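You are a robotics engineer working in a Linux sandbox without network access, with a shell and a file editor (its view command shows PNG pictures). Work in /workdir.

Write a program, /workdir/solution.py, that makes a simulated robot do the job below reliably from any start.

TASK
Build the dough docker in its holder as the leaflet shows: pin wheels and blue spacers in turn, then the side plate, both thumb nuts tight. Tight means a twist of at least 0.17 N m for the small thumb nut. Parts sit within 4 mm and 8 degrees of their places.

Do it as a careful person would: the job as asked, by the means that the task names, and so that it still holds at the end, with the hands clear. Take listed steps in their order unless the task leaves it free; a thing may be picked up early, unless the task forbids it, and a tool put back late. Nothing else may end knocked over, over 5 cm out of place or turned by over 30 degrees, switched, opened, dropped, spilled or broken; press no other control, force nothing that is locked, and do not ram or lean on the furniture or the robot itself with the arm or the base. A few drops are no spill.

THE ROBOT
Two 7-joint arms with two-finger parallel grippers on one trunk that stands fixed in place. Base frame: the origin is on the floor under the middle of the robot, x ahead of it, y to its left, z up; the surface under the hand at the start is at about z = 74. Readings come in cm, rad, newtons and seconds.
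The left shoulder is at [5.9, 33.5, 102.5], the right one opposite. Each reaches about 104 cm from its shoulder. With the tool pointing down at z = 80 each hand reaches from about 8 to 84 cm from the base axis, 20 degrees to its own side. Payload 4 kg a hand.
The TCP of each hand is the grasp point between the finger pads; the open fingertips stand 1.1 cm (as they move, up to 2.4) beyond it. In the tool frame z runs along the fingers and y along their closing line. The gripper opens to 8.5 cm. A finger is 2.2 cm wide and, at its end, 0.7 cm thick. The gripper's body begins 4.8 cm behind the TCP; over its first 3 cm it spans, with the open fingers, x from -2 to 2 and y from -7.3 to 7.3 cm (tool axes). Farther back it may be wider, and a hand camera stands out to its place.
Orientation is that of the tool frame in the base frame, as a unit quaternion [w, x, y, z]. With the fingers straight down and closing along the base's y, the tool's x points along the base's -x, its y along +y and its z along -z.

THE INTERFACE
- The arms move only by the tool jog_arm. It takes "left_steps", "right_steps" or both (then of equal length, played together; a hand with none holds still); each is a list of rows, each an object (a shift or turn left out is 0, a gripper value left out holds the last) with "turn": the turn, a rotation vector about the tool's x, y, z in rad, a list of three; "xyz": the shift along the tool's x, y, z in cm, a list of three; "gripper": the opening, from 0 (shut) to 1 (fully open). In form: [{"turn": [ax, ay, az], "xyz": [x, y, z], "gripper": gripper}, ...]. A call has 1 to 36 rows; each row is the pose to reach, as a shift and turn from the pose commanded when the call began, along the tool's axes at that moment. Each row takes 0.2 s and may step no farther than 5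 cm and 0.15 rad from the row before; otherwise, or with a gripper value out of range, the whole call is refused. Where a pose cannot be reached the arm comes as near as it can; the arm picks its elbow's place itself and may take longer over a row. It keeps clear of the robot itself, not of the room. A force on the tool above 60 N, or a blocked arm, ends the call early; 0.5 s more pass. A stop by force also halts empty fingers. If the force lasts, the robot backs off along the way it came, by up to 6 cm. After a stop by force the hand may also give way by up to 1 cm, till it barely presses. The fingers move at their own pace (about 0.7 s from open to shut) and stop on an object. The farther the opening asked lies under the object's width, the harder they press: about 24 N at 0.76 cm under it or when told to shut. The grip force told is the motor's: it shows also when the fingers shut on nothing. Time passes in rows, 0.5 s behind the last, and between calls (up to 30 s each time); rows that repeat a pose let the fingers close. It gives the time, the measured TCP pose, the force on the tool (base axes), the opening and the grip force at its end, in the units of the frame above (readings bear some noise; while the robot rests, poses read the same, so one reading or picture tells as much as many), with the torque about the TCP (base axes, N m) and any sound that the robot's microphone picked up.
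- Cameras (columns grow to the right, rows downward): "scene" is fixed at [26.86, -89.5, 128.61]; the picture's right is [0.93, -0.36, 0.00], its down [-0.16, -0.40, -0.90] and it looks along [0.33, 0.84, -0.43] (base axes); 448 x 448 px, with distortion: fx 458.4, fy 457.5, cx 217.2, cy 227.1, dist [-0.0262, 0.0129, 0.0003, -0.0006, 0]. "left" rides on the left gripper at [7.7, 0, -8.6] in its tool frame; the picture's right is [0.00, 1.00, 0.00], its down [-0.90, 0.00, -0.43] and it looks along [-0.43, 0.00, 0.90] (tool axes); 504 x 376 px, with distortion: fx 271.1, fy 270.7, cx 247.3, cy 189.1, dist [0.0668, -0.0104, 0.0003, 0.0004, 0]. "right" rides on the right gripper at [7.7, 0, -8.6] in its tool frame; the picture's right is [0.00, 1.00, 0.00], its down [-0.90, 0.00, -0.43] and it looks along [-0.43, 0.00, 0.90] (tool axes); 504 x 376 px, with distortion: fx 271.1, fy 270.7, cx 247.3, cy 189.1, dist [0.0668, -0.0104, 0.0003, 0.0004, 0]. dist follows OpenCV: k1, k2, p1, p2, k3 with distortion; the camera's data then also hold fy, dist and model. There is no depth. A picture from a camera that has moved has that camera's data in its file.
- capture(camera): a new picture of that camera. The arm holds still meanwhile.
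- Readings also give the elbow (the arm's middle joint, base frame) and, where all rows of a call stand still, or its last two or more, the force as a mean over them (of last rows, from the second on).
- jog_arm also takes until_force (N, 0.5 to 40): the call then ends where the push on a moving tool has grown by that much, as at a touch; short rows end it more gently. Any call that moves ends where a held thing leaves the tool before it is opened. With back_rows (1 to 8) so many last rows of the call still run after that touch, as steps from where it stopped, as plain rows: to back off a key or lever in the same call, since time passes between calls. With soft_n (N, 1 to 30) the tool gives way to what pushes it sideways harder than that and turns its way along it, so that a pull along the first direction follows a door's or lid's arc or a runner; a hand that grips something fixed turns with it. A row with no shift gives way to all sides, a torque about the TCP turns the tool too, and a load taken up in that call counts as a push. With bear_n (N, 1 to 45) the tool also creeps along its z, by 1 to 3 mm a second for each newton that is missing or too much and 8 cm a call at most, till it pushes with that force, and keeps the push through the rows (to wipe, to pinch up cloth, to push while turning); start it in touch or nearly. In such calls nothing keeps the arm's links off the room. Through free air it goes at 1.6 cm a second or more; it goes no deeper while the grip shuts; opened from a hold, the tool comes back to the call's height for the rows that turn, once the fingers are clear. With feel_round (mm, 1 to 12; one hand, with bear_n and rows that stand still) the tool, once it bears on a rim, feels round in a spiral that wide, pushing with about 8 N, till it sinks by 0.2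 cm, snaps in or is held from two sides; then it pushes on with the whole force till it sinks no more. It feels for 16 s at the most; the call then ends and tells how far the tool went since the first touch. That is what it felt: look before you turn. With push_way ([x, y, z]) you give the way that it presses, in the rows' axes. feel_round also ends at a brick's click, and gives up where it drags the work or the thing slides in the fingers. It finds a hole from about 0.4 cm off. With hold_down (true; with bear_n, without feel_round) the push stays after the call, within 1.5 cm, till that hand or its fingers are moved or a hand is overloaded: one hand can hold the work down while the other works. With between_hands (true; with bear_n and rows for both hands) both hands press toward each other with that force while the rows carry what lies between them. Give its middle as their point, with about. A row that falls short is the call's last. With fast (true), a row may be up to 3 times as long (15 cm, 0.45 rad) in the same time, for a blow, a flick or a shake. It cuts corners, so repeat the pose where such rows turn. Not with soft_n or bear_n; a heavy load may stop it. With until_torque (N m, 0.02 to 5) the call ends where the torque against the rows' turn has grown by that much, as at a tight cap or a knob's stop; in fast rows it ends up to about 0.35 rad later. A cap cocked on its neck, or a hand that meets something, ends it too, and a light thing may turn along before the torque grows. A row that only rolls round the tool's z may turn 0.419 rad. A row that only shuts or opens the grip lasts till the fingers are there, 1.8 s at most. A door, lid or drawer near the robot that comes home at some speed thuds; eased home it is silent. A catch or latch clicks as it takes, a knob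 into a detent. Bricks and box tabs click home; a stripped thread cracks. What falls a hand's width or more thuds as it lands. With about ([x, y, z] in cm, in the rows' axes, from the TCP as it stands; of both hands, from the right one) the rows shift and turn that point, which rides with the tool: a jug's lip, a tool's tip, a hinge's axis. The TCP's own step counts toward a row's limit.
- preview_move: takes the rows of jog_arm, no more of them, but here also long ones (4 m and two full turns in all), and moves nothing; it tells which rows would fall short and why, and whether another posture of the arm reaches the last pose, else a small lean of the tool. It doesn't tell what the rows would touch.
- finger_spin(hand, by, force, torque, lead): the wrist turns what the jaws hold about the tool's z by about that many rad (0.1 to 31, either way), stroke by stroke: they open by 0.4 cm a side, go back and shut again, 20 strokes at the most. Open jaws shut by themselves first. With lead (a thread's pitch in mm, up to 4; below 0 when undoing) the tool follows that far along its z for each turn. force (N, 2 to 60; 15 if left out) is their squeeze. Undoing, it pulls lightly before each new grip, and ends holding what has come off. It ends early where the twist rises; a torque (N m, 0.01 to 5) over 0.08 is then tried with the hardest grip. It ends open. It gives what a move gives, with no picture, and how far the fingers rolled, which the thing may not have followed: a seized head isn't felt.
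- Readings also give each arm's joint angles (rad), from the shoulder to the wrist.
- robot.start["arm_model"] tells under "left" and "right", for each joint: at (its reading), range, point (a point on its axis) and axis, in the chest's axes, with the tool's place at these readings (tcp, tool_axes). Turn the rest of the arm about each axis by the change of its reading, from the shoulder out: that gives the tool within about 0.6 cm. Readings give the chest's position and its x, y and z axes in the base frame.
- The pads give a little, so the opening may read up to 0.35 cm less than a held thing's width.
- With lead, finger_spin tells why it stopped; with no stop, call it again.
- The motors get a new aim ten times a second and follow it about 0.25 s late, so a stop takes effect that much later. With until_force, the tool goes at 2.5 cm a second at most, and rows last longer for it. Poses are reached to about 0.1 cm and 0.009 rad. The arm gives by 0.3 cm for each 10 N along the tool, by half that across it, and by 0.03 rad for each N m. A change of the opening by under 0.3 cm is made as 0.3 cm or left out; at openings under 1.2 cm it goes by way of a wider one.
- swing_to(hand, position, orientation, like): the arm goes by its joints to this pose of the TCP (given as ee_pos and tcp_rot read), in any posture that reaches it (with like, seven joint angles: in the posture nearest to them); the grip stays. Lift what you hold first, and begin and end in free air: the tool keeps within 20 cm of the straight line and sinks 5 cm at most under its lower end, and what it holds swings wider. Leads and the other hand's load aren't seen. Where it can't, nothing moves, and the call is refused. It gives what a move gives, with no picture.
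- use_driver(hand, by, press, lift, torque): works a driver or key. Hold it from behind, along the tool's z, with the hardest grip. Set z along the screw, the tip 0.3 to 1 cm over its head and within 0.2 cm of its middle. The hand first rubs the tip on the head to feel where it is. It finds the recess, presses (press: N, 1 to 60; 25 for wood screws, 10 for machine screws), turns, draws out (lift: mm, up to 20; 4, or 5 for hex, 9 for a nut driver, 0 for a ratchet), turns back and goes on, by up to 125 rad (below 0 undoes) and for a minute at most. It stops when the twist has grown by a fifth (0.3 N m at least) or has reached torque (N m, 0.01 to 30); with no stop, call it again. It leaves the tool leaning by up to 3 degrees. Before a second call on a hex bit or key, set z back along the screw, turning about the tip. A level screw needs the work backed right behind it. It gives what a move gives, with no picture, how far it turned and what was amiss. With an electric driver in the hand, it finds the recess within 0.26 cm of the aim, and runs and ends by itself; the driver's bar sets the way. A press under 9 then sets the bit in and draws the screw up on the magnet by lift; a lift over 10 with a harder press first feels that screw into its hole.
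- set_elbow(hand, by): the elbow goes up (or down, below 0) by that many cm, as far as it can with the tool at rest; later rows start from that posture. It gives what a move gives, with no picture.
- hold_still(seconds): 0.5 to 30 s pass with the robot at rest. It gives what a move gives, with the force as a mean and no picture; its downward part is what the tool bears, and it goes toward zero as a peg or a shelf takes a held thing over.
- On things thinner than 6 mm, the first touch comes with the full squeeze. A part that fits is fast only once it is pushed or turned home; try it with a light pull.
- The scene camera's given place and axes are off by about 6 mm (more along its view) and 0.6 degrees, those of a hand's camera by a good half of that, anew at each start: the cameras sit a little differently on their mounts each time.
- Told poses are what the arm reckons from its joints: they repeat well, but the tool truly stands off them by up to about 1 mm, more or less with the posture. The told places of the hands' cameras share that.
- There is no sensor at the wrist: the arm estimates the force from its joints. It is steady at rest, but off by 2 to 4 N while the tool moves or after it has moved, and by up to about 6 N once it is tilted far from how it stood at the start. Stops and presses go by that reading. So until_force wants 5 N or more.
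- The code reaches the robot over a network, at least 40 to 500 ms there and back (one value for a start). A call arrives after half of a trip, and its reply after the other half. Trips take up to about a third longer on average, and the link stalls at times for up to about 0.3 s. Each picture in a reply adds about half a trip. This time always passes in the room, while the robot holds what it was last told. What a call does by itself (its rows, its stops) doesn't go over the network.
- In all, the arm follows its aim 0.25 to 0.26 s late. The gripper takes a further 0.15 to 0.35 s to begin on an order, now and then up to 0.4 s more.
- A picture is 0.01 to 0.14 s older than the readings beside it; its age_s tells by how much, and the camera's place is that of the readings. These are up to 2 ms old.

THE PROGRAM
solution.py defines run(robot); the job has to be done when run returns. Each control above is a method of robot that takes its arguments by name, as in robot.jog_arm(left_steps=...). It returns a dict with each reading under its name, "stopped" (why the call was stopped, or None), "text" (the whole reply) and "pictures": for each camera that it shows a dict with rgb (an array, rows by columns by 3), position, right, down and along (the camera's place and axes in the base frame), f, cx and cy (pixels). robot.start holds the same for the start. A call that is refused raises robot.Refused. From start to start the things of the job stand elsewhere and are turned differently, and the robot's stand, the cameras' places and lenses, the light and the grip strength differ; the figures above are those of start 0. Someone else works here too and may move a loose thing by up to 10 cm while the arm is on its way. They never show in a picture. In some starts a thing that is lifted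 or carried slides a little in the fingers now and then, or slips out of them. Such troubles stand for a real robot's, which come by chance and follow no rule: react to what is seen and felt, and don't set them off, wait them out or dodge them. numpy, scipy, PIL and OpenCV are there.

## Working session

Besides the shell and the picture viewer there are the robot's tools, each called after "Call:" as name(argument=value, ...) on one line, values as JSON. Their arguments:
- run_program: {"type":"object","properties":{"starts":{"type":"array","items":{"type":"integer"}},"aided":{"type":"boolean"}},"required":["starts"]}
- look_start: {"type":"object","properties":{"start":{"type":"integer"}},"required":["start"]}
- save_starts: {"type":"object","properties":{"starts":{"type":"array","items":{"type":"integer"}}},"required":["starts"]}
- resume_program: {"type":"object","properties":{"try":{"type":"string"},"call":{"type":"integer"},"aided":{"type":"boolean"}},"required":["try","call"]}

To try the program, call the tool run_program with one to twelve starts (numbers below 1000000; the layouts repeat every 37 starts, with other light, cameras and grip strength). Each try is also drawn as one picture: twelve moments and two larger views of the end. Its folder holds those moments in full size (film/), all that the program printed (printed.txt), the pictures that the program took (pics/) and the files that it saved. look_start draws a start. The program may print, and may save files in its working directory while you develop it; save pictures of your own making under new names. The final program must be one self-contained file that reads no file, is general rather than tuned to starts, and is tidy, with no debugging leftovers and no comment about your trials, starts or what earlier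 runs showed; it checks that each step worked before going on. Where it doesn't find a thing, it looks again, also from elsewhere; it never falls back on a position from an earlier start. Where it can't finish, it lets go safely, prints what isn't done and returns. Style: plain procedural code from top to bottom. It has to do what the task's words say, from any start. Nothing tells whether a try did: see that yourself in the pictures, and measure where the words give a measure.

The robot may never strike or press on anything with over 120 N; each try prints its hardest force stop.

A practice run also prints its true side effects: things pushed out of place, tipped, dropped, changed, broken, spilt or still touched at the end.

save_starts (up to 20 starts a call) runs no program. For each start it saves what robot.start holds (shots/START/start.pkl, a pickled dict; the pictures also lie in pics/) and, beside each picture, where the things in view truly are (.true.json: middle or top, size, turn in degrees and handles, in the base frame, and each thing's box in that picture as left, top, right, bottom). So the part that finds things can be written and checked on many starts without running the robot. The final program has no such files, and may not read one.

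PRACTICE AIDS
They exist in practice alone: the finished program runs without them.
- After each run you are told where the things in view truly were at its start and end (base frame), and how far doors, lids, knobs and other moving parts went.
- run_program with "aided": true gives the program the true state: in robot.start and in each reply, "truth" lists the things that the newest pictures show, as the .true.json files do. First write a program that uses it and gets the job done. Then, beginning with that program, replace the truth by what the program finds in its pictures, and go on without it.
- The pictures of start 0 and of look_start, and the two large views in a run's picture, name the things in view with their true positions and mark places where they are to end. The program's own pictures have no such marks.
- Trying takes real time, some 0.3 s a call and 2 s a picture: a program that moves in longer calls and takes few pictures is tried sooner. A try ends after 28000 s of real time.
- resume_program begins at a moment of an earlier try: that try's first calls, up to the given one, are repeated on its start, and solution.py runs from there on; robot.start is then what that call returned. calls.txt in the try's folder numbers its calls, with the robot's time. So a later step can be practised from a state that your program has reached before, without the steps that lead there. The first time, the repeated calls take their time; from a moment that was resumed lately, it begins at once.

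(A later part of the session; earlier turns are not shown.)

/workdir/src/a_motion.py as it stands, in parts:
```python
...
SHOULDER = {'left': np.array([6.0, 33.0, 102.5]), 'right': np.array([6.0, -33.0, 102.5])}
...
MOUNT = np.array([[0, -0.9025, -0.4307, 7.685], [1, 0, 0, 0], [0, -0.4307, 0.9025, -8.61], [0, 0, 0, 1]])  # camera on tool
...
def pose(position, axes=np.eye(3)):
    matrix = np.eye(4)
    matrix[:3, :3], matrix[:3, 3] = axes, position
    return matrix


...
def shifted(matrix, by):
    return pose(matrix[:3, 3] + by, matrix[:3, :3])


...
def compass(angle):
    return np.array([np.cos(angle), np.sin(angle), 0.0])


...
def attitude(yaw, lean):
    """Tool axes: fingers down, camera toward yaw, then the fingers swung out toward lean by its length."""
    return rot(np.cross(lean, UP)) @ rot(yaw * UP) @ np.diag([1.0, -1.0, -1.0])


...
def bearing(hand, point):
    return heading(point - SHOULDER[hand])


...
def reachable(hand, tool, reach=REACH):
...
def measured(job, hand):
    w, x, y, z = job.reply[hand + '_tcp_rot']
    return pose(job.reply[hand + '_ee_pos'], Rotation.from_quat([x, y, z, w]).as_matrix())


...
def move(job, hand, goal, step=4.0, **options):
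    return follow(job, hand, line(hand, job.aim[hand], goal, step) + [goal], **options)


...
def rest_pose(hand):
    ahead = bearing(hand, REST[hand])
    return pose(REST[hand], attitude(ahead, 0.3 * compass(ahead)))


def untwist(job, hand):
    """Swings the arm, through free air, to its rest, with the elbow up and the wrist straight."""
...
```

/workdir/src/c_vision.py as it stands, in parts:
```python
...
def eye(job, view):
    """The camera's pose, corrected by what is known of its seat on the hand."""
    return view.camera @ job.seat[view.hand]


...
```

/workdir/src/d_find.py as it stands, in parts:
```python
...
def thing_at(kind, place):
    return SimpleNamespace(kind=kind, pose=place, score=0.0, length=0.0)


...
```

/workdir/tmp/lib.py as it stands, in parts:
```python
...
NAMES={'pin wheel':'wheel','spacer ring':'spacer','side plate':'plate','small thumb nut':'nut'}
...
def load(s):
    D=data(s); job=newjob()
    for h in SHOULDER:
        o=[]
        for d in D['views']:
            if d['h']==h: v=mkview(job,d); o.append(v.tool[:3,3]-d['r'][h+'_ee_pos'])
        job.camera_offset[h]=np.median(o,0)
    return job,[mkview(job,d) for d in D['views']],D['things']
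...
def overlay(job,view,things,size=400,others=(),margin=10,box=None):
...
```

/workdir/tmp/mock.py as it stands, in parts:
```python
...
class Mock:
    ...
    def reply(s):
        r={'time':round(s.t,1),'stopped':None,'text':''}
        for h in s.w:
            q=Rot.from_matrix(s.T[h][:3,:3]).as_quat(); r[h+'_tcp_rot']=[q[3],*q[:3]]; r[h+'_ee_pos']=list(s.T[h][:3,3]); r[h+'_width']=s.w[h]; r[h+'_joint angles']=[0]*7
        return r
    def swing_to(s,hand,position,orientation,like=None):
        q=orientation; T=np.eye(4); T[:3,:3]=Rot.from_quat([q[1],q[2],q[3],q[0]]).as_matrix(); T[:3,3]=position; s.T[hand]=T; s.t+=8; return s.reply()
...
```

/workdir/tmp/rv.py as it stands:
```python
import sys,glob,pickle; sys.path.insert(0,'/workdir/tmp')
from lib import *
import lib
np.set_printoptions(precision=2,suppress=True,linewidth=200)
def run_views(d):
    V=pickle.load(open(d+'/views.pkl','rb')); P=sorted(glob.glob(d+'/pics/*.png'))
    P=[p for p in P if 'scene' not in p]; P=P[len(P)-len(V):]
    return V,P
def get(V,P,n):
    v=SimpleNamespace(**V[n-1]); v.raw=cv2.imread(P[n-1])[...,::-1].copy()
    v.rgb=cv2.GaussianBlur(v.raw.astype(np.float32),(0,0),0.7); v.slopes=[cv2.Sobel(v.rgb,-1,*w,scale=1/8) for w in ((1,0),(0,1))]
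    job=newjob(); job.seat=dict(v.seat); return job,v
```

```bash
cd /workdir; cat > tmp/t22.py <<'E'
import sys; sys.path.insert(0,'tmp')
from rv import *
for d in sys.argv[1:]:
    V=pickle.load(open(d+'/views.pkl','rb')); print('==',d)
    seen={}
    for n,v in enumerate(V):
        for t in v['truth'] or []:
            c=np.array(t['centre']); L=seen.setdefault(t['name'],[])
            if c[2]<76.8 or t['name'] not in NAMES:
                if not any(np.linalg.norm(c-o)<0.5 for o,_ in L): L.append((c,n+1))
    for k,L in seen.items(): print(k,len(L),[(list(map(float,c)),n) for c,n in L if n>13 or k not in NAMES and len(L)>2] if 1 else '')
E
python3 tmp/t22.py runs/012_start{0,4,11,17,10,5}; ls runs/012_start0; sed -n '/add_part  target(nut/,/> tighten/p' runs/012_start0/log.txt | head -50 | cut -c1-200
```

```text
== runs/012_start0
pin wheel 6 []
spacer ring 6 []
side plate 1 []
small thumb nut 2 []
parts board 2 []
docker frame 1 []
== runs/012_start4
pin wheel 6 []
spacer ring 6 []
side plate 1 []
small thumb nut 4 [([86.8, -32.0, 74.7], 90), ([59.2, -9.0, 74.7], 107)]
parts board 2 []
docker frame 1 []
docker holder 1 [([74.5, -3.0, 78.5], 123)]
== runs/012_start11
pin wheel 6 []
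spacer ring 6 []
side plate 1 []
small thumb nut 3 [([58.6, -29.8, 75.7], 92)]
parts board 2 []
docker frame 1 []
== runs/012_start17
pin wheel 6 []
spacer ring 6 []
side plate 1 []
small thumb nut 3 [([49.2, -9.5, 74.7], 98)]
parts board 2 []
docker frame 1 []
docker holder 1 [([64.5, -3.0, 78.5], 114)]
== runs/012_start10
pin wheel 6 []
spacer ring 7 [([59.5, -31.3, 74.4], 74)]
side plate 1 []
small thumb nut 2 []
parts board 2 []
docker frame 1 []
docker holder 1 [([74.5, -18.0, 78.5], 87)]
== runs/012_start5
pin wheel 6 []
spacer ring 7 [([44.5, -3.1, 74.4], 77)]
side plate 1 []
small thumb nut 2 []
parts board 2 []
docker frame 1 []
docker holder 1 [([59.5, -8.0, 78.5], 15)]
calls.txt
film
film.png
job.pkl
log.txt
pics
printed.txt
solution.py
views.pkl
 680.6   967 c318   > add_part  target(nut [ 0.   0.  90.8])
 680.6   967 c318     > examine  right nut(P[ 51.71 -39.96  75.76] z[0. 0. 1.] s0.74)
 683.3   970 c319       go r 9 [ 50.37 -37.01  83.5 ] e [-0.1 -0.3 -0.7] a5 F [-0.7, 0.4, -0.6] Mz -0.08 w 8.52 [-0.2  0.6 -0.2  1.8  0.1  0.7 -1.2] 
 683.3   971 c320       look 85
 686.5   973 c321       go r 10 [ 46.35 -39.11  82.27] e [0.1 0.3 0.1] a3 F [-0.7, 1.1, 0.1] Mz -0.12 w 8.52 [-0.3  0.5 -0.2  2.2  0.6  0.2 -0.6] 
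 686.5   974 c322       look 86
 689.8   976 c323       go r 10 [ 49.51 -42.42  83.55] e [-0.4 -0.1 -0.2] a3 F [0.5, 1.4, 0.3] Mz -0.18 w 8.52 [-0.7  0.7 -0.8  1.8  0.7  0.9  0.5] 
 689.8   977 c324       look 87
 689.8   978 c324       < identify nut(P[ 51.73 -39.94  75.75] z[0. 0. 1.] s0.75)
 689.8   978 c324     < examine True
 689.8   979 c324     < choose [0.09, right, P[ 51.05 -39.76  77.84] z[ 0.55 -0.14 -0.83]]
 689.8   979 c324     > pick  right nut(P[ 51.73 -39.94  75.75] z[0. 0. 1.] s0.75) P[ 51.05 -39.76  77.84] z[ 0.55 -0.14 -0.83]
 695.7   983 c325       go r 12 [ 51.03 -39.78  82.87] e [-0.2 -0.2  0.3] a3 F [-0.1, 0.5, 0.2] Mz -0.13 w 3.67 [ 0.3  0.6  0.6  2.4  0.5 -0.4 -0.7] 
 695.7   984 c326       look 88
 695.7   984 c326       fit nut s0.77 L151 [ 51.76 -39.95  75.75] moved [ 0.03 -0.01  0.  ] [ 0.  0. -0.] vs truth [-0.04 -0.05  0.05] tilt 0/0
 697.3   985 c327       go r 2 [ 51.05 -39.75  80.01] e [-0.3  0.2 -0.3] a3 F [-0.6, 0.9, 2.0] Mz 0.0 w 3.67 [ 0.3  0.7  0.6  2.4  0.4 -0.5 -0.7] 
 697.3   985 c327       > lower  right P[ 51.08 -39.77  77.84] z[ 0.55 -0.14 -0.83] 0.45
 699.3   987 c328         go r 6 [ 51.1  -39.79  77.84] e [ 0.2 -0.2 -0. ] a3 F [-0.1, 0.1, -0.1] Mz 0.06 w 3.67 [ 0.3  0.8  0.6  2.4  0.4 -0.6 -0.7] 
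 699.3   987 c328       < lower -0.00
 700.7   989 c329       fingers 1.00 -> 2.33 24.0 F [-0.2, 0.0, 0.1] twist 0.00
 700.7   990 c330       look 89
 700.7   990 c330       fit nut s0.77 L184 [ 51.76 -39.95  75.75] moved [ 0.01  0.01 -0.  ] [0. 0. 0.] vs truth [-0.04 -0.05 -0.05] tilt 0/0
 703.0   992 c331       go r 5 [ 51.1  -39.79  79.31] e [ 0.2 -0.2 -0.3] a3 F [-0.6, 0.9, -0.6] Mz -0.34 w 2.33 [ 0.3  0.7  0.6  2.4  0.4 -0.5 -0.7] 
 704.4   994 c332       go r 3 [ 51.08 -39.79  82.88] e [-0.  -0.2  0.4] a3 F [0.5, 1.7, -1.9] Mz -0.29 w 2.33 [ 0.3  0.6  0.6  2.4  0.5 -0.4 -0.7] 
 704.4   994 c332     < pick P[-0.57 -0.01  2.12] z[ 0.56 -0.   -0.83]
 704.4   994 c332     > mount  right nut(P[ 51.76 -39.95  75.75] z[0. 0. 1.] s0.77) target(nut [ 0.   0.  90.8]) P[-0.57 -0.01  2.12] z[ 0.56 -0.   -0.83]
 704.4   994 c332       < mounting [0.06, 0.79, 0.00]
 704.4   994 c332       > line_up  right target(nut [ 0.   0.  90.8]) 0.79 P[-0.57 -0.01  2.12] z[ 0.56 -0.   -0.83]
 707.4   998 c333         go r 10 [53.67 -7.42 95.65] e [ 0.1  0.3 -0.2] a4 F [-2.1, 0.2, 0.9] Mz -0.17 w 2.33 [ 0.1  0.4 -0.4  2.   0.6  0.3 -0.5] 
 707.4  1000 c334         look 90
 707.4  1000 c334         fit nut s0.71 L184 [-0.58 -0.    2.12] moved [-0.01  0.01 -0.  ] [ 0. -0. -0.] vs truth [-0.04 -0.07 -0.01] tilt 0/0
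 707.4  1000 c334         fit nut s0.70 L184 [-0.61 -0.01  2.14] moved [-0.03  0.    0.02] [ 0. -1.  0.] vs truth [-0.05 -0.07 -0.05] tilt 0/0
 709.2  1002 c335         go r 3 [58.82 -4.43 94.63] e [-0.3  0.1 -0.4] a1 F [-0.3, 1.0, 0.0] Mz -0.3 w 2.33 [ 0.2  0.5 -0.4  1.8  0.6  0.3 -0.5] 
 709.2  1003 c336         look 91
 709.2  1003 c336         fit nut s0.61 L184 [-0.58 -0.    2.12] moved [0. 0. 0.] [ 0. -0. -0.] vs truth [-0.08 -0.05 -0.05] tilt 0/0
 709.2  1003 c336         fit nut s0.62 L184 [-0.61 -0.    2.13] moved [-0.04  0.    0.02] [ 0. -2.  0.] vs truth [-0.1  -0.06 -0.08] tilt 0/1
 709.2  1003 c336         fit rods s0.42 L192 [59.45 -4.05 -0.05] moved [-0.02  0.01 -0.  ] [0. 0. 0.] vs truth [-0.05  0.05 -0.05] tilt 0/0
 709.2  1003 c336       < line_up P[-0.58 -0.    2.12] z[ 0.56 -0.   -0.83]
 711.1  1005 c337       go r 2 [58.84 -4.43 93.9 ] e [ 0.1 -0.2 -0.7] a4 F [-0.6, 0.2, 0.2] Mz -0.04 w 2.33 [ 0.2  0.5 -0.4  1.8  0.6  0.3 -0.5] 
 711.1  1005 c337       > lower  right P[58.83 -4.41 92.77] z[ 0.49  0.28 -0.83] 0.20
 713.5  1012 c338         go r 8 [58.81 -4.39 92.93] e [-0.2  0.2  1.6] a4 F [-0.9, -1.0, 4.6] Mz 0.08 w 2.33 [ 0.2  0.5 -0.3  1.8  0.6  0.3 -0.5] 
 713.5  1012 c338       < lower 0.16
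 714.9  1019 c339       fingers 3.70 -> 3.77 0.0 F [-1.8, 1.2, 0.2] twist 0.31
 716.3  1020 c340       go r 3 [58.84 -4.43 94.96] e [ 0.1 -0.2 -0.1] a4 F [1.4, -0.7, 0.0] Mz -0.04 w 3.77 [ 0.2  0.5 -0.4  1.8  0.6  0.3 -0.5] 
 716.3  1020 c340     < mount [True, P[-0.58 -0.    2.12] z[ 0.56 -0.   -0.83]]
 716.3  1020 c340     > in_place  right nut(P[59.45 -4.05 90.75] z[0. 0. 1.] s0.77)
 717.7  1021 c341       go r 3 [53.63 -7.43 95.93] e [-0.1 -0.  -0.4] a4 F [-0.9, -0.8, 0.0] Mz -0.06 w 3.72 [ 0.1  0.4 -0.4  2.   0.5  0.3 -0.5] 
 717.7  1022 c342       look 92
 717.7  1022 c342       fit nut s0.60 L214 [59.46 -4.04 90.74] moved [ 0.    0.01 -0.01] [ 0.  0. -0.] vs truth [-0.04 -0.04 -0.06] tilt 0/0
 717.7  1022 c342     < in_place True
```

```bash
cd /workdir; for s in 0 17 10 5; do echo "== $s"; awk '/> tighten/{p=1;printf "T: "} /stroke_range/{printf "%s %s %s %s\n",$6,$7,$8,$9} p&&/fingers 3.30/{printf "%s ", $NF} /< tighten/{p=0;print "=>",$NF, "t",$1}' runs/012_start$s/log.txt; done; n=$(grep -n 'add_part  target(nut' runs/012_start0/log.txt | tail -1 | cut -d: -f1); sed -n "$((n+12)),$((n+62))p" runs/012_start0/log.txt | grep -v ' look ' | cut -c1-190
```

```text
== 0
T: [right, 0.00, 2.80, -1.80]
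-0.03 -0.06 -0.01 -0.02 0.02 0.02 -0.02 -0.02 0.07 -0.07 -0.01 -0.03 0.16 -0.03 0.03 0.18 0.08 -0.05 0.32 0.18 -0.04 0.17 0.12 -0.13 0.21 => 0.21 t 927.7
T: [right, 0.00, 2.87, -1.73]
0.01 -0.05 -0.02 -0.07 -0.01 0.00 -0.02 -0.01 -0.06 0.01 -0.02 0.03 -0.03 -0.01 -0.03 0.00 0.18 -0.08 0.23 0.09 0.03 0.08 0.09 -0.01 0.31 => 0.23 t 1189.2
== 17
T: [right, 0.00, 2.69, -1.91]
-0.02 0.04 -0.02 -0.03 0.00 -0.03 0.01 -0.05 0.03 -0.03 0.00 0.00 -0.02 -0.03 -0.04 -0.04 0.02 -0.03 0.08 0.18 0.07 0.30 0.25 => 0.25 t 802.7
T: [right, 0.00, 2.76, -1.84]
0.00 -0.01 0.02 0.01 -0.01 0.00 -0.04 -0.05 -0.03 -0.04 -0.04 -0.03 0.06 -0.03 -0.04 0.01 -0.04 -0.01 0.01 0.15 0.26 0.18 0.01 0.37 => 0.26 t 1150.7
== 10
T: [right, 0.15, 1.43, -1.17]
0.02 -0.02 -0.01 -0.09 0.02 0.00 0.01 0.01 -0.02 -0.02 0.01 0.02 -0.03 0.02 0.01 0.00 0.02 -0.01 -0.02 0.01 0.01 -0.02 0.01 -0.01 -0.02 0.30 0.40 => 0.30 t 961.2
T: [right, 0.15, 1.31, -0.89]
-0.01 -0.03 0.02 0.08 0.10 0.03 0.01 -0.01 -0.04 -0.01 -0.02 -0.03 -0.02 0.00 -0.01 -0.02 0.01 0.00 -0.02 -0.02 0.01 -0.01 0.02 -0.02 0.05 0.03 0.12 -0.02 0.31 0.51 => 0.31 t 1255.3
== 5
T: [right, 0.00, 2.64, -1.96]
0.01 -0.09 -0.20 0.01 0.00 -0.07 -0.01 0.01 0.03 -0.04 -0.02 0.03 0.07 -0.02 -0.01 -0.03 0.03 0.17 0.29 0.11 0.24 => 0.24 t 869.0
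T: [right, 0.00, 2.73, -1.87]
0.04 -0.05 -0.13 -0.02 0.12 0.01 0.00 0.00 0.05 -0.12 -0.04 0.00 -0.03 0.02 -0.01 0.00 0.00 0.04 0.06 0.41 0.41 => 0.41 t 1066.8
 944.2  1798 c457       go r 12 [ 73.08 -43.28  81.77] e [ 0.1  0.4 -0.7] a4 F [0.0, 1.0, -0.2] Mz -0.18 w 3.72 [-0.1  0.8  0.   1.6  0.5  0.1 -0.7] 
 944.2  1799 c458       fit nut s0.67 L152 [ 73.77 -43.49  74.75] moved [0.02 0.   0.  ] [0. 0. 0.] vs truth [-0.03  0.01  0.05] tilt 0/0
 945.9  1800 c459       go r 2 [ 73.04 -43.28  78.98] e [-0.5  0.4 -0.6] a4 F [-0.9, 1.6, 0.2] Mz -0.26 w 3.72 [-0.1  0.9  0.1  1.7  0.5  0.  -0.7] 
 945.9  1800 c459       > lower  right P[ 73.09 -43.32  76.84] z[ 0.55 -0.14 -0.83] 0.45
 948.0  1802 c460         go r 6 [ 73.06 -43.28  76.76] e [-0.3  0.4 -0.8] a4 F [-0.2, -0.3, 1.7] Mz 0.11 w 3.72 [-0.   0.9  0.1  1.7  0.5 -0.  -0.7] 
 948.0  1802 c460       < lower -0.08
 949.6  1803 c461       fingers 1.00 -> 2.47 23.4 F [0.6, 0.4, 0.5] twist 0.12
 949.6  1804 c462       fit nut s0.52 L213 [ 73.76 -43.5   74.75] moved [-0.01 -0.01 -0.  ] [ 0.  0. -0.] vs truth [-0.04 -0.   -0.05] tilt 1/0
 951.8  1807 c463       go r 5 [ 73.08 -43.28  78.26] e [-0.1  0.4 -0.8] a4 F [0.1, 1.2, -1.8] Mz -0.29 w 2.47 [-0.1  0.9  0.1  1.7  0.5  0.  -0.7] 
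 953.2  1809 c464       go r 3 [ 73.08 -43.28  81.8 ] e [-0.1  0.4 -0.4] a4 F [-0.7, -1.0, -0.4] Mz -0.21 w 2.47 [-0.1  0.8  0.   1.6  0.5  0.1 -0.6] 
 953.2  1809 c464     < pick P[-0.5   0.01  2.08] z[ 0.57  0.   -0.82]
 953.2  1809 c464     > mount  right nut(P[ 73.76 -43.5   74.75] z[-0. -0.  1.] s0.52) target(nut [ 0.   5.2 90.8]) P[-0.5   0.01  2.08] z[ 0.57  0.   -0.82]
 953.2  1809 c464       < mounting [0.05, 0.79, 0.00]
 953.2  1809 c464       > line_up  right target(nut [ 0.   5.2 90.8]) 0.79 P[-0.5   0.01  2.08] z[ 0.57  0.   -0.82]
 959.0  1818 c465         go r 21 [53.61 -2.2  95.59] e [0.4 0.2 0. ] a4 F [-0.2, -0.2, -1.3] Mz 0.06 w 2.33 [ 0.3  0.4 -0.4  1.9  0.7  0.3 -0.7] 
 959.0  1819 c466         fit nut s0.67 L185 [-0.54 -0.    2.04] moved [-0.04 -0.01 -0.03] [ 0. -0. -0.] vs truth [-0.01 -0.06  0.05] tilt 1/0
 959.0  1819 c466         fit nut s0.68 L184 [-0.58 -0.    2.09] moved [-0.09 -0.01  0.01] [-0. -0. -0.] vs truth [-0.01 -0.06 -0.01] tilt 1/0
 960.9  1821 c467         go r 3 [58.81  0.79 94.6 ] e [0.4 0.2 0.1] a4 F [0.9, -0.1, -0.8] Mz -0.13 w 2.33 [ 0.3  0.5 -0.4  1.7  0.6  0.4 -0.6] 
 960.9  1822 c468         fit nut s0.68 L185 [-0.54 -0.    2.04] moved [ 0. -0.  0.] [ 0. -0. -0.] vs truth [-0.08 -0.07  0.02] tilt 1/0
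 960.9  1822 c468         fit nut s0.69 L184 [-0.59 -0.    2.08] moved [-0.05 -0.    0.04] [-0. -1. -0.] vs truth [-0.1  -0.08 -0.04] tilt 1/1
 960.9  1822 c468         fit rods s0.48 L79 [59.45 -4.04 -0.05] moved [-0.    0.01  0.  ] [0. 0. 0.] vs truth [-0.05  0.06 -0.05] tilt 0/0
 960.9  1822 c468       < line_up P[-0.54 -0.    2.04] z[ 0.57  0.   -0.82]
 962.6  1825 c469       go r 2 [58.83  0.78 93.89] e [ 0.1 -0.2  0. ] a4 F [0.2, 1.7, -0.8] Mz -0.05 w 2.33 [ 0.4  0.5 -0.3  1.7  0.7  0.4 -0.6] 
 962.6  1825 c469       > lower  right P[58.82  0.8  92.69] z[ 0.49  0.28 -0.82] 0.20
 965.0  1837 c470         go r 8 [58.9   0.81 93.15] e [0.8 0.1 4.6] a7 F [-0.6, -1.3, 4.2] Mz 0.13 w 2.33 [ 0.4  0.6 -0.3  1.7  0.7  0.3 -0.7] 
 965.0  1837 c470       < lower 0.46
 966.6  1852 c471       go r 4 [58.83  0.77 94.9 ] e [ 0.1 -0.3  0.1] a4 F [-0.6, -0.6, 0.1] Mz 0.0 w 2.33 [ 0.3  0.5 -0.4  1.7  0.7  0.4 -0.6] 
 966.6  1852 c471       < mounting [0.06, 0.79, 0.00]
 966.6  1852 c471       > line_up  right target(nut [ 0.   5.2 90.8]) 0.79 P[-0.54 -0.    2.04] z[ 0.57  0.   -0.82]
 968.0  1855 c472         go r 3 [53.64 -2.21 95.6 ] e [ 0.2 -0.1  0.1] a4 F [1.9, 0.1, -0.7] Mz -0.03 w 2.33 [ 0.3  0.4 -0.4  1.9  0.7  0.3 -0.7] 
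 968.0  1856 c473         fit nut s0.59 L179 [-0.59  0.01  2.01] moved [-0.05  0.01 -0.04] [ 0. -0. -0.] vs truth [ 0.01 -0.09  0.25] tilt 1/0
 968.0  1856 c473         fit nut s0.69 L174 [-0.79 -0.    2.27] moved [-0.25  0.    0.23] [-0.  0. -0.] vs truth [-0.01 -0.09 -0.08] tilt 1/1
 970.1  1859 c474         go r 3 [58.88  0.78 94.57] e [ 0.6 -0.2 -0.2] a4 F [0.5, 1.2, 0.0] Mz -0.14 w 2.33 [ 0.3  0.5 -0.4  1.7  0.7  0.4 -0.6] 
 970.1  1860 c475         fit nut s0.64 L174 [-0.79 -0.    2.27] moved [-0. -0. -0.] [ 0. -0. -0.] vs truth [-0.02 -0.   -0.07] tilt 1/1
 970.1  1860 c475         fit nut s0.64 L174 [-0.83 -0.    2.28] moved [-0.04 -0.    0.02] [-0. -2. -0.] vs truth [-0.03 -0.01 -0.1 ] tilt 1/1
 970.1  1860 c475         fit rods s0.44 L79 [59.46 -4.01 -0.05] moved [0.   0.03 0.  ] [ 0.  0. -0.] vs truth [-0.04 -0.01 -0.05] tilt 0/0
 970.1  1860 c475       < line_up P[-0.79 -0.    2.27] z[ 0.56 -0.   -0.83]
 971.8  1862 c476       go r 2 [58.97  0.9  94.3 ] e [0.6 0.2 0.8] a7 F [-0.4, -1.3, -0.7] Mz 0.09 w 2.33 [ 0.3  0.5 -0.4  1.7  0.7  0.4 -0.6] 
 971.8  1862 c476       > lower  right P[58.91  0.88 93.02] z[ 0.49  0.28 -0.83] 0.20
 974.3  1878 c477         go r 8 [58.94  0.88 93.16] e [0.3 0.  1.4] a6 F [-0.3, 0.7, 1.4] Mz -0.08 w 2.33 [ 0.4  0.6 -0.3  1.7  0.7  0.4 -0.7] 
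 974.3  1878 c477       < lower 0.14
 975.9  1891 c478       fingers 3.70 -> 3.72 0.0 F [-1.5, 0.4, -1.6] twist 0.06
 977.2  1893 c479       go r 3 [58.93  0.85 95.22] e [ 0.2 -0.3  0. ] a2 F [-1.4, -2.3, -0.6] Mz -0.08 w 3.72 [ 0.3  0.5 -0.4  1.7  0.6  0.4 -0.6] 
 977.2  1893 c479     < mount [True, P[-0.79 -0.    2.27] z[ 0.56 -0.   -0.83]]
 977.2  1893 c479     > in_place  right nut(P[59.44  1.19 90.75] z[0. 0. 1.] s0.52)
```

```bash
cd /workdir; cat > tmp/t23.py <<'E'
import sys; sys.path.insert(0,'tmp')
from rv import *
V,P=run_views('runs/012_start11')
ims=[]
for n in (88,89,90,91):
    job,v=get(V,P,n)
    for kind,p,o,s,tool,held in v.fits[:2]:
        if kind=='rods': continue
        w=SimpleNamespace(**vars(v)); w.held=[]
        if np.abs(tool-np.eye(4)).max()==0: w.camera=MOUNT; w.tool=np.eye(4)
        ims.append(overlay(job,w,[thing_at(kind,p)],380))
cv2.imwrite('tmp/o.png',np.vstack([np.hstack(ims[:3]),np.hstack(ims[3:6])]))
E
python3 tmp/t23.py; sed -n '826,845p' runs/012_start4/log.txt | cut -c1-200
```

```text
 830.4  1131 c421       > lower  right P[59.12 -9.02 76.62] z[ 0.  0. -1.] 0.45
 832.3  1133 c422         go r 6 [59.11 -9.03 76.58] e [-0.1 -0.1 -0.4] a3 F [2.0, -2.2, 2.7] Mz 0.06 w 3.78 [ 0.8  1.1  0.9  1.3  2.3 -1.1 -2.7] 
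 832.3  1133 c422       < lower -0.04
 833.5  1134 c423       fingers 1.00 -> 2.50 43.0 F [1.5, -2.5, 2.8] twist 0.02
 833.5  1135 c424       look 123
 833.5  1135 c424       fit nut s0.44 L396 [59.1  -9.07 74.75] moved [-0.03 -0.02 -0.  ] [-0. -0. -0.] vs truth [-0.1   0.03 -0.05] tilt 180/0
 835.5  1138 c425       go r 5 [59.18 -9.01 78.11] e [ 0.6  0.1 -0.1] a3 F [1.3, -1.0, 1.2] Mz -0.07 w 2.5 [ 0.8  1.1  0.9  1.3  2.3 -1.1 -2.8] 
 836.8  1140 c426       go r 3 [59.17 -9.06 81.63] e [ 0.5 -0.4  0.1] a3 F [1.8, -1.7, 0.1] Mz -0.03 w 2.5 [ 0.9  1.   0.9  1.3  2.3 -1.2 -2.8] 
 836.8  1140 c426     < pick P[0.   0.02 1.84] z[0. 0. 1.]
 836.8  1140 c426     > mount  right nut(P[59.1  -9.07 74.75] z[ 0. -0. -1.] s0.44) target(nut [ 0.   0.  90.8]) P[0.   0.02 1.84] z[0. 0. 1.]
 836.8  1140 c426       < mounting None
 836.8  1140 c426     < mount [False, P[0.   0.02 1.84] z[0. 0. 1.]]
 836.8  1140 c426     > lay_down  right nut(P[59.1  -9.07 74.75] z[ 0. -0. -1.] s0.44) P[0.   0.02 1.84] z[0. 0. 1.]
 836.8  1141 c426       < laying_pose P[58.82 -5.82 76.53] z[ 0.39 -0.68 -0.62]
 840.7  1146 c427       go r 20 [59.   -8.03 86.  ] e [  1.8 -22.1  54.7] a1080 F [0.3, -0.7, 1.2] Mz 0.06 w 2.5 [ 1.1  1.6  2.   1.3  1.7 -1.8 -3.1] NOT ARRIVED
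 840.7  1146 c427     < lay_down None
 844.0  1150 c428     go r 13 [ 35.93 -41.9  106.11] e [-0.7  1.   1.1] a4 F [3.0, -0.8, 0.4] Mz -0.09 w 2.5 [ 1.   0.8  2.4  2.   2.3 -1.6 -2. ] 
 844.0  1152 c428   Traceback (most recent call last):
  File "solution.py", line 1254, in run
    try: _run(_Robot(robot))
```

View /workdir/tmp/o.png

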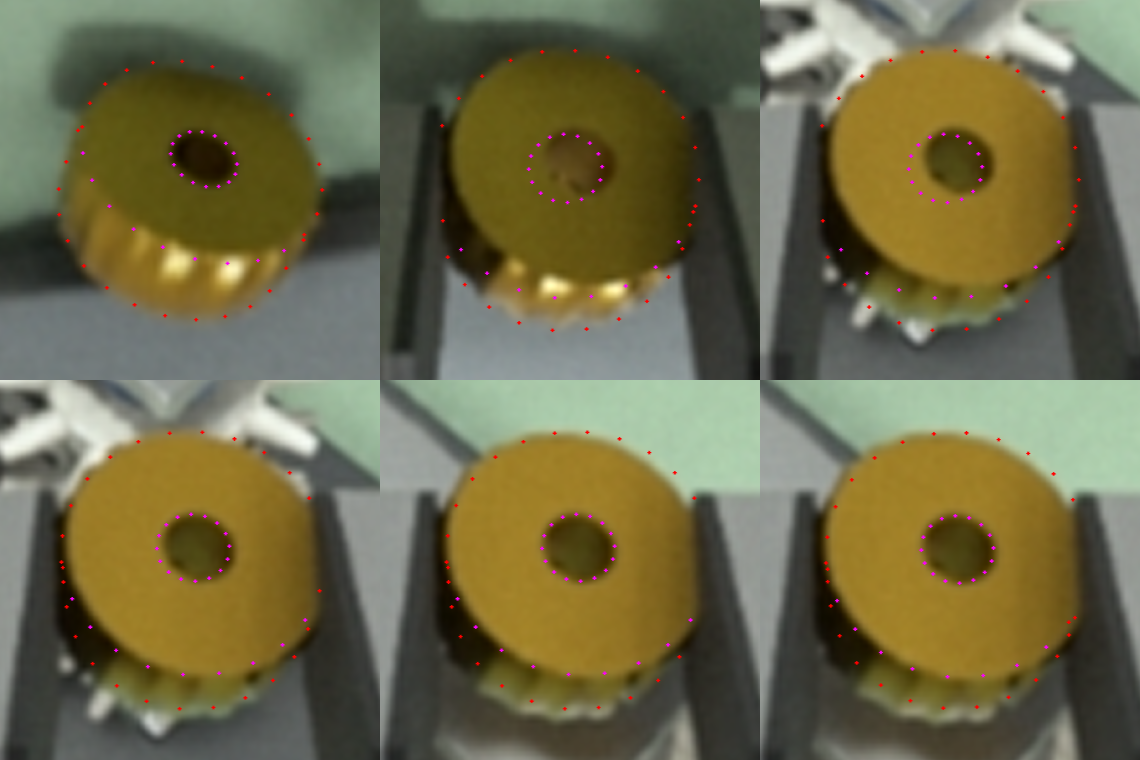

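```bash
cd /workdir; cat > tmp/t24.py <<'E'
import sys,re,numpy as np,pickle,glob
np.set_printoptions(precision=2,suppress=True,linewidth=200)
for d in sys.argv[1:]:
    Q=[];ctx=[]
    for l in open(d+'/log.txt'):
        if ' > ' in l and 'lower' not in l: c=l.split()[4]
        if ' go ' in l:
            Q.append([float(x) for x in re.findall(r'\[([^\[\]]*)\]',l)[-1].split()]); ctx.append(c)
    Q=np.array(Q); w=(np.abs(Q[:,4])>1.6)|(np.abs(Q[:,2])>1.6)
    from collections import Counter
    print(d,len(Q),'min',Q.min(0),'max',Q.max(0),dict(Counter(np.array(ctx)[w].tolist())))
S=pickle.load(open(glob.glob('shots/*/start.pkl')[0],'rb'))
for h in ('left','right'):
    m=S['arm_model'][h]; print(h, m.keys() if isinstance(m,dict) else m)
    for j in m['joints']: print(j)
E
python3 tmp/t24.py runs/012_start{0,4,11,17,10,5}; grep ' go \| > ' runs/012_start4/log.txt | awk '$1>779 && $1<831' | sed 's/e \[.*w / /' | cut -c1-150
```

```text
runs/012_start0 302 min [-1.9 -0.7 -2.1  0.5 -3.1 -1.5 -3. ] max [1.5 1.3 1.5 2.4 2.6 1.8 3. ] {'measure_rods': 1, 'pick': 10, 'line_up': 9, 'in_place': 3}
runs/012_start4 248 min [-1.4 -0.4 -1.2  0.6 -0.4 -1.8 -3.1] max [2.1 1.6 2.7 2.3 2.5 1.5 1.4] {'in_place': 1, 'take_stock': 1, 'measure_rods': 1, 'pick': 5, 'lay_down': 2}
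runs/012_start11 330 min [-2.6 -0.6 -2.4  0.5 -0.8 -0.8 -2.7] max [1.4 1.3 1.  2.4 2.5 1.7 1.2] {'pick': 10, 'line_up': 6, 'in_place': 4, 'take_stock': 2}
runs/012_start17 320 min [-1.6 -0.7 -2.2  0.6 -1.1 -1.5 -2.7] max [1.8 1.3 2.5 2.4 2.7 1.7 2. ] {'pick': 15, 'line_up': 6, 'in_place': 4, 'measure_rods': 1, 'tighten': 1}
runs/012_start10 347 min [-2.1 -0.4 -2.2  0.5 -0.4 -0.8 -2. ] max [0.8 1.4 0.8 2.3 1.6 1.6 1.2] {'in_place': 3}
runs/012_start5 311 min [-1.8 -0.7 -2.1  0.7 -1.2 -1.  -2. ] max [1.6 1.3 1.6 2.4 1.6 1.7 1.8] {'lay_down': 1}
left dict_keys(['at', 'range', 'point', 'axis', 'slides', 'tcp', 'tool_axes'])
 779.2  1081 c406     > examine  right nut(P[59.16 -9.03 74.75] z[0. 0. 1.] s0.72)
 801.3  1097 c407       go r 13 [56.4  -7.19 82.53]  3.71 [ 0.3  0.9 -0.4  1.3  0.3  1.  -1.3] 
 804.2  1101 c409       go r 10 [ 54.17 -11.25  81.24]  3.78 [ 0.1  0.7 -0.5  1.9  0.8  0.4 -0.7] 
 807.1  1105 c411       go r 10 [ 58.72 -12.28  82.5 ]  3.78 [-0.   1.  -0.9  1.3  0.8  1.2  0.5] 
 807.1  1108 c412     > measure_rods  right
 814.9  1113 c413       go r 24 [71.16 -4.69 95.37]  3.78 [ 0.3  1.  -0.4  0.6  0.4  1.4 -1.4] 
 818.8  1118 c415       go r 13 [66.1  -9.7  89.14]  3.78 [ 0.9  0.8  0.8  2.1  0.5 -0.8 -0.8] 
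 824.0  1124 c417       go r 17 [73.22 -9.96 95.37]  3.71 [ 0.5  1.   0.7  0.6  2.5 -1.5 -1.7] 
 824.0  1125 c418     > pick  right nut(P[59.16 -9.02 74.75] z[ 0. -0. -1.] s0.62) P[59.16 -9.02 76.62] z[ 0.  0. -1.]
 829.0  1129 c419       go r 19 [59.19 -9.05 81.6 ]  3.78 [ 0.9  1.   0.9  1.3  2.3 -1.2 -2.8] 
 830.4  1131 c421       go r 2 [59.1  -9.01 78.83]  3.78 [ 0.8  1.   0.9  1.3  2.3 -1.2 -2.8] 
 830.4  1131 c421       > lower  right P[59.12 -9.02 76.62] z[ 0.  0. -1.] 0.45Traceback (most recent call last):
  File "/workdir/tmp/t24.py", line 15, in <module>
    for j in m['joints']: print(j)
             ~^^^^^^^^^^
KeyError: 'joints'
```

```bash
cd /workdir; cat > tmp/t24.py <<'E'
import sys,re,numpy as np,pickle,glob
from scipy.spatial.transform import Rotation as R
np.set_printoptions(precision=2,suppress=True,linewidth=200)
S=pickle.load(open(sorted(glob.glob('shots/*/start.pkl'))[0],'rb'))
for k,v in S['arm_model']['right'].items(): print(k,np.array(v).tolist() if k!='tool_axes' else np.array(v).round(2).tolist())
def fk(h,q):
    m=S['arm_model'][h]; T=np.eye(4); P=[]
    for a,p,ax,x in zip(m['at'],m['point'],m['axis'],q):
        P.append(T[:3,:3]@p+T[:3,3]+[0,0,102.5]); r=R.from_rotvec(np.array(ax)*(x-a)).as_matrix(); M=np.eye(4); M[:3,:3]=r; M[:3,3]=p-r@p; T=T@M
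    return np.array(P)
for d in sys.argv[1:]:
    out=[]
    for l in open(d+'/log.txt'):
        if ' > ' in l and 'lower' not in l: c=l.split()[4]
        if ' go ' in l:
            q=[float(x) for x in re.findall(r'\[([^\[\]]*)\]',l)[-1].split()]; h='right' if ' go r' in l else 'left'
            P=fk(h,q); out.append((round(P[3][2],1),c,h[0],P[3].round(0).tolist(),P[5].round(0).tolist(),q))
    out.sort(); print(d,[o[0] for o in out[:40:4]]); print('  ',out[0])
E
python3 tmp/t24.py runs/012_start{0,4,11,17,10,5}
```

```text
at [-0.01885, 0.25901, -0.59481, 1.29172, 0.14416, 1.63345, 2.59042]
range [[-3.05433, 3.05433], [-2.19911, 2.19911], [-3.05433, 3.05433], [0.03491, 2.53073], [-3.05433, 3.05433], [-2.04204, 2.04204], [-3.05433, 3.05433]]
point [[6.0, -33.0, -12.84], [5.99, -33.54, 0.0], [11.36, -34.28, 20.34], [16.42, -33.84, 40.76], [33.8, -22.41, 42.16], [42.8, -16.86, 42.82], [42.78, -16.85, 26.07]]
axis [[0.0, 0.0, 1.0], [0.0188, 0.9998, 0.0], [-0.2561, 0.0048, -0.9667], [-0.526, 0.8383, 0.1435], [-0.8502, -0.5228, -0.0624], [-0.5238, 0.8518, 0.0001], [0.0003, 0.0001, 1.0]]
slides [False, False, False, False, False, False, False]
tcp [42.78, -16.85, 11.87]
tool_axes [[-1.0, -0.0, 0.0], [-0.0, 1.0, -0.0], [-0.0, -0.0, -1.0]]
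runs/012_start0 [np.float64(114.3), np.float64(118.3), np.float64(121.0), np.float64(121.1), np.float64(121.1), np.float64(121.1), np.float64(121.6), np.float64(122.1), np.float64(122.1), np.float64(122.1)]
   (np.float64(114.3), 'line_up', 'r', [46.0, -34.0, 114.0], [73.0, -18.0, 114.0], [0.0, 1.3, -1.1, 0.6, 0.4, 1.7, 1.8])
runs/012_start4 [np.float64(100.7), np.float64(114.1), np.float64(114.1), np.float64(114.3), np.float64(117.9), np.float64(118.1), np.float64(118.2), np.float64(118.3), np.float64(118.3), np.float64(121.1)]
   (np.float64(100.7), 'lay_down', 'r', [26.0, 4.0, 101.0], [55.0, -1.0, 112.0], [1.1, 1.6, 2.0, 1.3, 1.7, -1.8, -3.1])
runs/012_start11 [np.float64(113.4), np.float64(117.4), np.float64(118.0), np.float64(121.3), np.float64(121.7), np.float64(121.9), np.float64(125.7), np.float64(128.7), np.float64(128.9), np.float64(129.0)]
   (np.float64(113.4), 'line_up', 'l', [18.0, -6.0, 113.0], [35.0, -30.0, 103.0], [1.3, 1.3, 0.6, 0.7, 0.1, 1.2, -1.6])
runs/012_start17 [np.float64(113.2), np.float64(114.1), np.float64(117.3), np.float64(118.2), np.float64(121.0), np.float64(121.0), np.float64(121.1), np.float64(121.1), np.float64(121.1), np.float64(121.1)]
   (np.float64(113.2), 'line_up', 'l', [22.0, -5.0, 113.0], [49.0, -18.0, 105.0], [1.2, 1.3, 1.0, 0.9, -0.3, 1.0, -1.3])
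runs/012_start10 [np.float64(109.8), np.float64(114.0), np.float64(118.0), np.float64(118.0), np.float64(118.0), np.float64(121.6), np.float64(121.6), np.float64(121.6), np.float64(121.6), np.float64(121.6)]
   (np.float64(109.8), 'pick', 'r', [38.0, -7.0, 110.0], [56.0, 16.0, 98.0], [0.7, 1.4, -0.3, 0.6, 1.1, 0.6, -1.0])
runs/012_start5 [np.float64(113.2), np.float64(117.3), np.float64(117.3), np.float64(121.0), np.float64(121.2), np.float64(121.2), np.float64(121.4), np.float64(122.1), np.float64(122.1), np.float64(122.1)]
   (np.float64(113.2), 'line_up', 'l', [18.0, -6.0, 113.0], [43.0, -22.0, 105.0], [1.3, 1.3, 1.0, 0.9, -0.3, 1.1, -1.4])
```

```bash
cd /workdir; cp solution.py tmp/sol_012.py; cat src/a_motion.py src/b_models.py > solution.py; cat >> solution.py <<'E'


def run(robot):
    np.set_printoptions(precision=1, suppress=True, linewidth=200)
    job = SimpleNamespace(robot=robot, reply=robot.start, aim={}, frame=None, rods={}, supports=[], leaflets=[], loose=[], built=[], tried=[])
    for hand in SHOULDER:
        job.aim[hand] = measured(job, hand)
        untwist(job, hand)
    rng = np.random.default_rng(int(abs(robot.start['right_ee_pos'][0]) * 1000))
    f = open('log.txt', 'w')
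    hand = 'right'
    q = lambda: np.array(job.reply[hand + '_joint angles'])
    HOME = np.array([0, 0.4, 0, 1.4, 0, 1.3, 0])
    def sw(like, tool=None):
        tool = rest_pose(hand) if tool is None else tool
        x, y, z, w = Rotation.from_matrix(tool[:3, :3]).as_quat()
        try:
            job.reply = robot.swing_to(hand=hand, position=tool[:3, 3].tolist(), orientation=[w, x, y, z], like=list(map(float, like)))
        except robot.Refused as e:
            print('  refused', np.array(like), str(e)[:40], file=f, flush=True)
            return False
        job.aim[hand] = measured(job, hand)
        print('  swung', q(), job.reply['time'], job.reply['stopped'], file=f, flush=True)
        return True
    for k in range(14):
        for j in range(4):
            while True:
                p = np.array([rng.uniform(40, 62), rng.uniform(-55, 0), rng.uniform(96, 100)])
                tool = pose(p, pitched(bearing(hand, p) + rng.uniform(-2.4, 2.4) * (rng.random() < .6), rng.choice([0, 0, .6, .8, 1., -.5])))
                if reachable(hand, tool): break
            ok = move(job, hand, tool)
            print('go', p, ok, q(), job.reply['stopped'], file=f, flush=True)
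            if not ok: break
        ok = move(job, hand, rest_pose(hand))
        print('rest', ok, q(), job.reply['time'], file=f, flush=True)
        if sw(HOME): continue
        job.reply = robot.set_elbow(hand=hand, by=40)
        print('  elbow', q(), file=f, flush=True)
        if sw(HOME): continue
        now = q()
        for like in (now * [0, 1, 0, 1, 1, 1, 1], now * [1, 1, 1, 1, 0, -1, 0], (now + HOME) / 2):
            if sw(like) and sw(HOME): break
        else:
            if sw(HOME, shifted(rest_pose(hand), [8, 0, 12])): continue
            print('  STUCK', file=f, flush=True)


def pitched(yaw, tilt):
    return attitude(yaw, tilt * compass(yaw))
E
```

```text
(no output)
```

Call:
run_program(starts=[4,10,5], aided=true)

```text
start 4: the program ran to its end; ended at 303 s after 91 calls; force stops 0; side effects: none; picture: runs/013_start4/film.png
truly, at the start (base frame, cm): pin wheel middle [67.9, 38.3, 76.3], turned -97.0 degrees; spacer ring middle [74.7, -21.4, 76.2], turned -92.0 degrees; pin wheel middle [66.7, 28.9, 76.3], turned -90.0 degrees; spacer ring middle [74.5, -26.9, 76.2], turned -92.0 degrees; pin wheel middle [65.5, 19.5, 76.3], turned -83.0 degrees; spacer ring middle [74.3, -32.4, 76.2], turned -92.0 degrees; pin wheel middle [76.9, 37.2, 76.3], turned -76.0 degrees; spacer ring middle [69.2, -21.1, 76.2], turned -92.0 degrees; pin wheel middle [75.6, 27.8, 76.3], turned -69.0 degrees; spacer ring middle [69.0, -26.6, 76.2], turned -92.0 degrees; pin wheel middle [74.4, 18.3, 76.3], turned -62.0 degrees; spacer ring middle [68.8, -32.1, 76.2], turned -92.0 degrees; side plate middle [62.5, -26.4, 76.1], turned -92.0 degrees; small thumb nut middle [81.6, -48.7, 74.7], turned -69.0 degrees; small thumb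 nut middle [92.5, -42.8, 74.7], turned 59.0 degrees; docker frame middle [74.5, -0.7, 83.2], turned -90.0 degrees
truly, at the end (base frame, cm): pin wheel middle [67.9, 38.3, 76.3], turned -97.0 degrees; spacer ring middle [74.7, -21.4, 76.2], turned -92.0 degrees; pin wheel middle [66.7, 28.9, 76.3], turned -90.0 degrees; spacer ring middle [74.5, -26.9, 76.2], turned -92.0 degrees; pin wheel middle [65.5, 19.5, 76.3], turned -83.0 degrees; spacer ring middle [74.3, -32.4, 76.2], turned -92.0 degrees; pin wheel middle [76.9, 37.2, 76.3], turned -76.0 degrees; spacer ring middle [69.2, -21.1, 76.2], turned -92.0 degrees; pin wheel middle [75.6, 27.8, 76.3], turned -69.0 degrees; spacer ring middle [69.0, -26.6, 76.2], turned -92.0 degrees; pin wheel middle [74.4, 18.3, 76.3], turned -62.0 degrees; spacer ring middle [68.8, -32.1, 76.2], turned -92.0 degrees; side plate middle [62.5, -26.4, 76.1], turned -92.0 degrees; small thumb nut middle [81.6, -48.7, 74.7], turned -69.0 degrees; small thumb nut middle [92.5, -42.8, 74.7], turned 59.0 degrees

start 10: the program ran to its end; ended at 314 s after 93 calls; force stops 0; side effects: none; picture: runs/013_start10/film.png
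truly, at the start (base frame, cm): pin wheel middle [66.6, 23.6, 76.3], turned -72.0 degrees; spacer ring middle [76.9, -43.4, 76.2], turned -108.0 degrees; pin wheel middle [69.6, 14.6, 76.3], turned -65.0 degrees; spacer ring middle [75.2, -48.6, 76.2], turned -108.0 degrees; pin wheel middle [72.5, 5.6, 76.3], turned -58.0 degrees; spacer ring middle [73.5, -53.9, 76.2], turned -108.0 degrees; pin wheel middle [75.2, 26.4, 76.3], turned -51.0 degrees; spacer ring middle [71.6, -41.7, 76.2], turned -108.0 degrees; pin wheel middle [78.1, 17.4, 76.3], turned -44.0 degrees; spacer ring middle [70.0, -46.9, 76.2], turned -108.0 degrees; pin wheel middle [81.1, 8.3, 76.3], turned -37.0 degrees; spacer ring middle [68.3, -52.2, 76.2], turned -108.0 degrees; side plate middle [63.8, -44.9, 76.1], turned -108.0 degrees; small thumb nut middle [64.8, -63.1, 75.7], turned -32.0 degrees; small thumb nut middle [72.7, -62.1, 75.7], turned -19.0 degrees; docker frame middle [74.5, -15.7, 83.2], turned -90.0 degrees
truly, at the end (base frame, cm): pin wheel middle [66.6, 23.6, 76.3], turned -72.0 degrees; spacer ring middle [76.9, -43.4, 76.2], turned -108.0 degrees; pin wheel middle [69.6, 14.6, 76.3], turned -65.0 degrees; spacer ring middle [75.2, -48.6, 76.2], turned -108.0 degrees; pin wheel middle [72.5, 5.6, 76.3], turned -58.0 degrees; spacer ring middle [73.5, -53.9, 76.2], turned -108.0 degrees; pin wheel middle [75.2, 26.4, 76.3], turned -51.0 degrees; spacer ring middle [71.6, -41.7, 76.2], turned -108.0 degrees; pin wheel middle [78.1, 17.4, 76.3], turned -44.0 degrees; spacer ring middle [70.0, -46.9, 76.2], turned -108.0 degrees; pin wheel middle [81.1, 8.3, 76.3], turned -37.0 degrees; spacer ring middle [68.3, -52.2, 76.2], turned -108.0 degrees; side plate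 middle [63.8, -44.9, 76.1], turned -108.0 degrees; small thumb nut middle [64.8, -63.1, 75.7], turned -32.0 degrees; small thumb nut middle [72.7, -62.1, 75.7], turned -19.0 degrees

start 5: the program ran to its end; ended at 289 s after 92 calls; force stops 0; side effects: none; picture: runs/013_start5/film.png
truly, at the start (base frame, cm): pin wheel middle [57.5, 35.8, 76.3], turned -95.0 degrees; spacer ring middle [61.6, -32.0, 76.2], turned -91.0 degrees; pin wheel middle [56.7, 26.3, 76.3], turned -88.0 degrees; spacer ring middle [61.5, -37.5, 76.2], turned -91.0 degrees; pin wheel middle [56.0, 16.9, 76.3], turned -81.0 degrees; spacer ring middle [61.4, -43.0, 76.2], turned -91.0 degrees; pin wheel middle [66.5, 35.1, 76.3], turned -74.0 degrees; spacer ring middle [56.1, -31.9, 76.2], turned -91.0 degrees; pin wheel middle [65.7, 25.6, 76.3], turned -67.0 degrees; spacer ring middle [56.0, -37.4, 76.2], turned -91.0 degrees; pin wheel middle [64.9, 16.1, 76.3], turned -60.0 degrees; spacer ring middle [55.9, -42.9, 76.2], turned -91.0 degrees; side plate middle [49.5, -37.3, 76.1], turned -91.0 degrees; small thumb nut middle [75.4, -41.2, 74.7], turned -98.0 degrees; small thumb nut middle [40.3, -35.8, 74.7], turned -124.0 degrees; docker frame middle [59.5, -5.7, 83.2], turned -90.0 degrees
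truly, at the end (base frame, cm): pin wheel middle [57.5, 35.8, 76.3], turned -95.0 degrees; spacer ring middle [61.6, -32.0, 76.2], turned -91.0 degrees; pin wheel middle [56.7, 26.3, 76.3], turned -88.0 degrees; spacer ring middle [61.5, -37.5, 76.2], turned -91.0 degrees; pin wheel middle [56.0, 16.9, 76.3], turned -81.0 degrees; spacer ring middle [61.4, -43.0, 76.2], turned -91.0 degrees; pin wheel middle [66.5, 35.1, 76.3], turned -74.0 degrees; spacer ring middle [56.1, -31.9, 76.2], turned -91.0 degrees; pin wheel middle [65.7, 25.6, 76.3], turned -67.0 degrees; spacer ring middle [56.0, -37.4, 76.2], turned -91.0 degrees; pin wheel middle [64.9, 16.1, 76.3], turned -60.0 degrees; spacer ring middle [55.9, -42.9, 76.2], turned -91.0 degrees; side plate middle [49.5, -37.3, 76.1], turned -91.0 degrees; small thumb nut middle [75.4, -41.2, 74.7], turned -98.0 degrees; small thumb nut middle [40.3, -35.8, 74.7], turned -124.0 degrees; parts board middle [55.4, -42.9, 75.2], turned -91.0 degrees
```

```bash
cd /workdir; cat runs/013_start*/log.txt | awk '{print $1}' | sort | uniq -c; grep -c 'False' runs/013_start*/log.txt; cat runs/013_start*/log.txt | grep -B2 -A5 'refused' | cut -c1-150 | head -60;  cat runs/013_start*/log.txt | grep False | cut -c1-200 | head -30
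```

```text
      2 elbow
    166 go
      2 refused
     42 rest
     42 swung
runs/013_start10/log.txt:0
runs/013_start4/log.txt:1
runs/013_start5/log.txt:0
go [ 46.  -21.2  96.5] True [ 0.5  0.3  0.2  1.7  3.  -1.1 -3.1] None
rest True [ 1.6  0.4  2.4  2.   2.7 -1.2 -2.5] 71.3
  refused [0.  0.4 0.  1.4 0.  1.3 0. ] it found no way there; nothing moved
  elbow [ 2.6  0.2  3.   2.   3.1 -1.  -3. ]
  swung [-0.6 -0.2 -0.2  2.  -0.1  1.   0.1] 87.7 None
go [52.1 -6.4 99.7] True [ 0.5  0.2  0.   2.1  0.5 -0.  -0.5] None
go [48.6 -5.9 96.9] True [ 0.5  0.5 -0.2  1.4  0.1  1.2 -0.7] None
go [ 59.1 -10.6  97.6] True [ 0.1  0.4 -0.3  1.8  0.2  0.3 -0. ] None
--
go [ 58.9 -17.4  97.1] True [-0.1  0.4 -0.5  2.1  2.1  0.2 -2.1] None
rest True [ 1.6  0.4  2.4  2.1  2.7 -1.1 -2.5] 65.0
  refused [0.  0.4 0.  1.4 0.  1.3 0. ] it found no way there; nothing moved
  elbow [ 2.5  0.2  2.9  2.   3.  -1.  -2.9]
  swung [-0.6 -0.2 -0.2  2.  -0.1  1.   0.1] 80.5 None
go [ 52.5 -42.1  98.1] True [-0.4  0.2 -0.3  2.1  0.2  0.3 -0.2] None
go [ 60.7 -40.5  99.4] True [-0.5  0.7 -0.1  1.1 -0.4  1.5 -1.2] None
go [ 53.  -46.3  99.4] True [-0.5  0.2 -0.3  2.1  0.1  0.3 -0.1] None
go [ 58.9 -50.   98.4] False [-3.1 -1.  -1.7  1.5 -1.5  2.   2.1] None
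```

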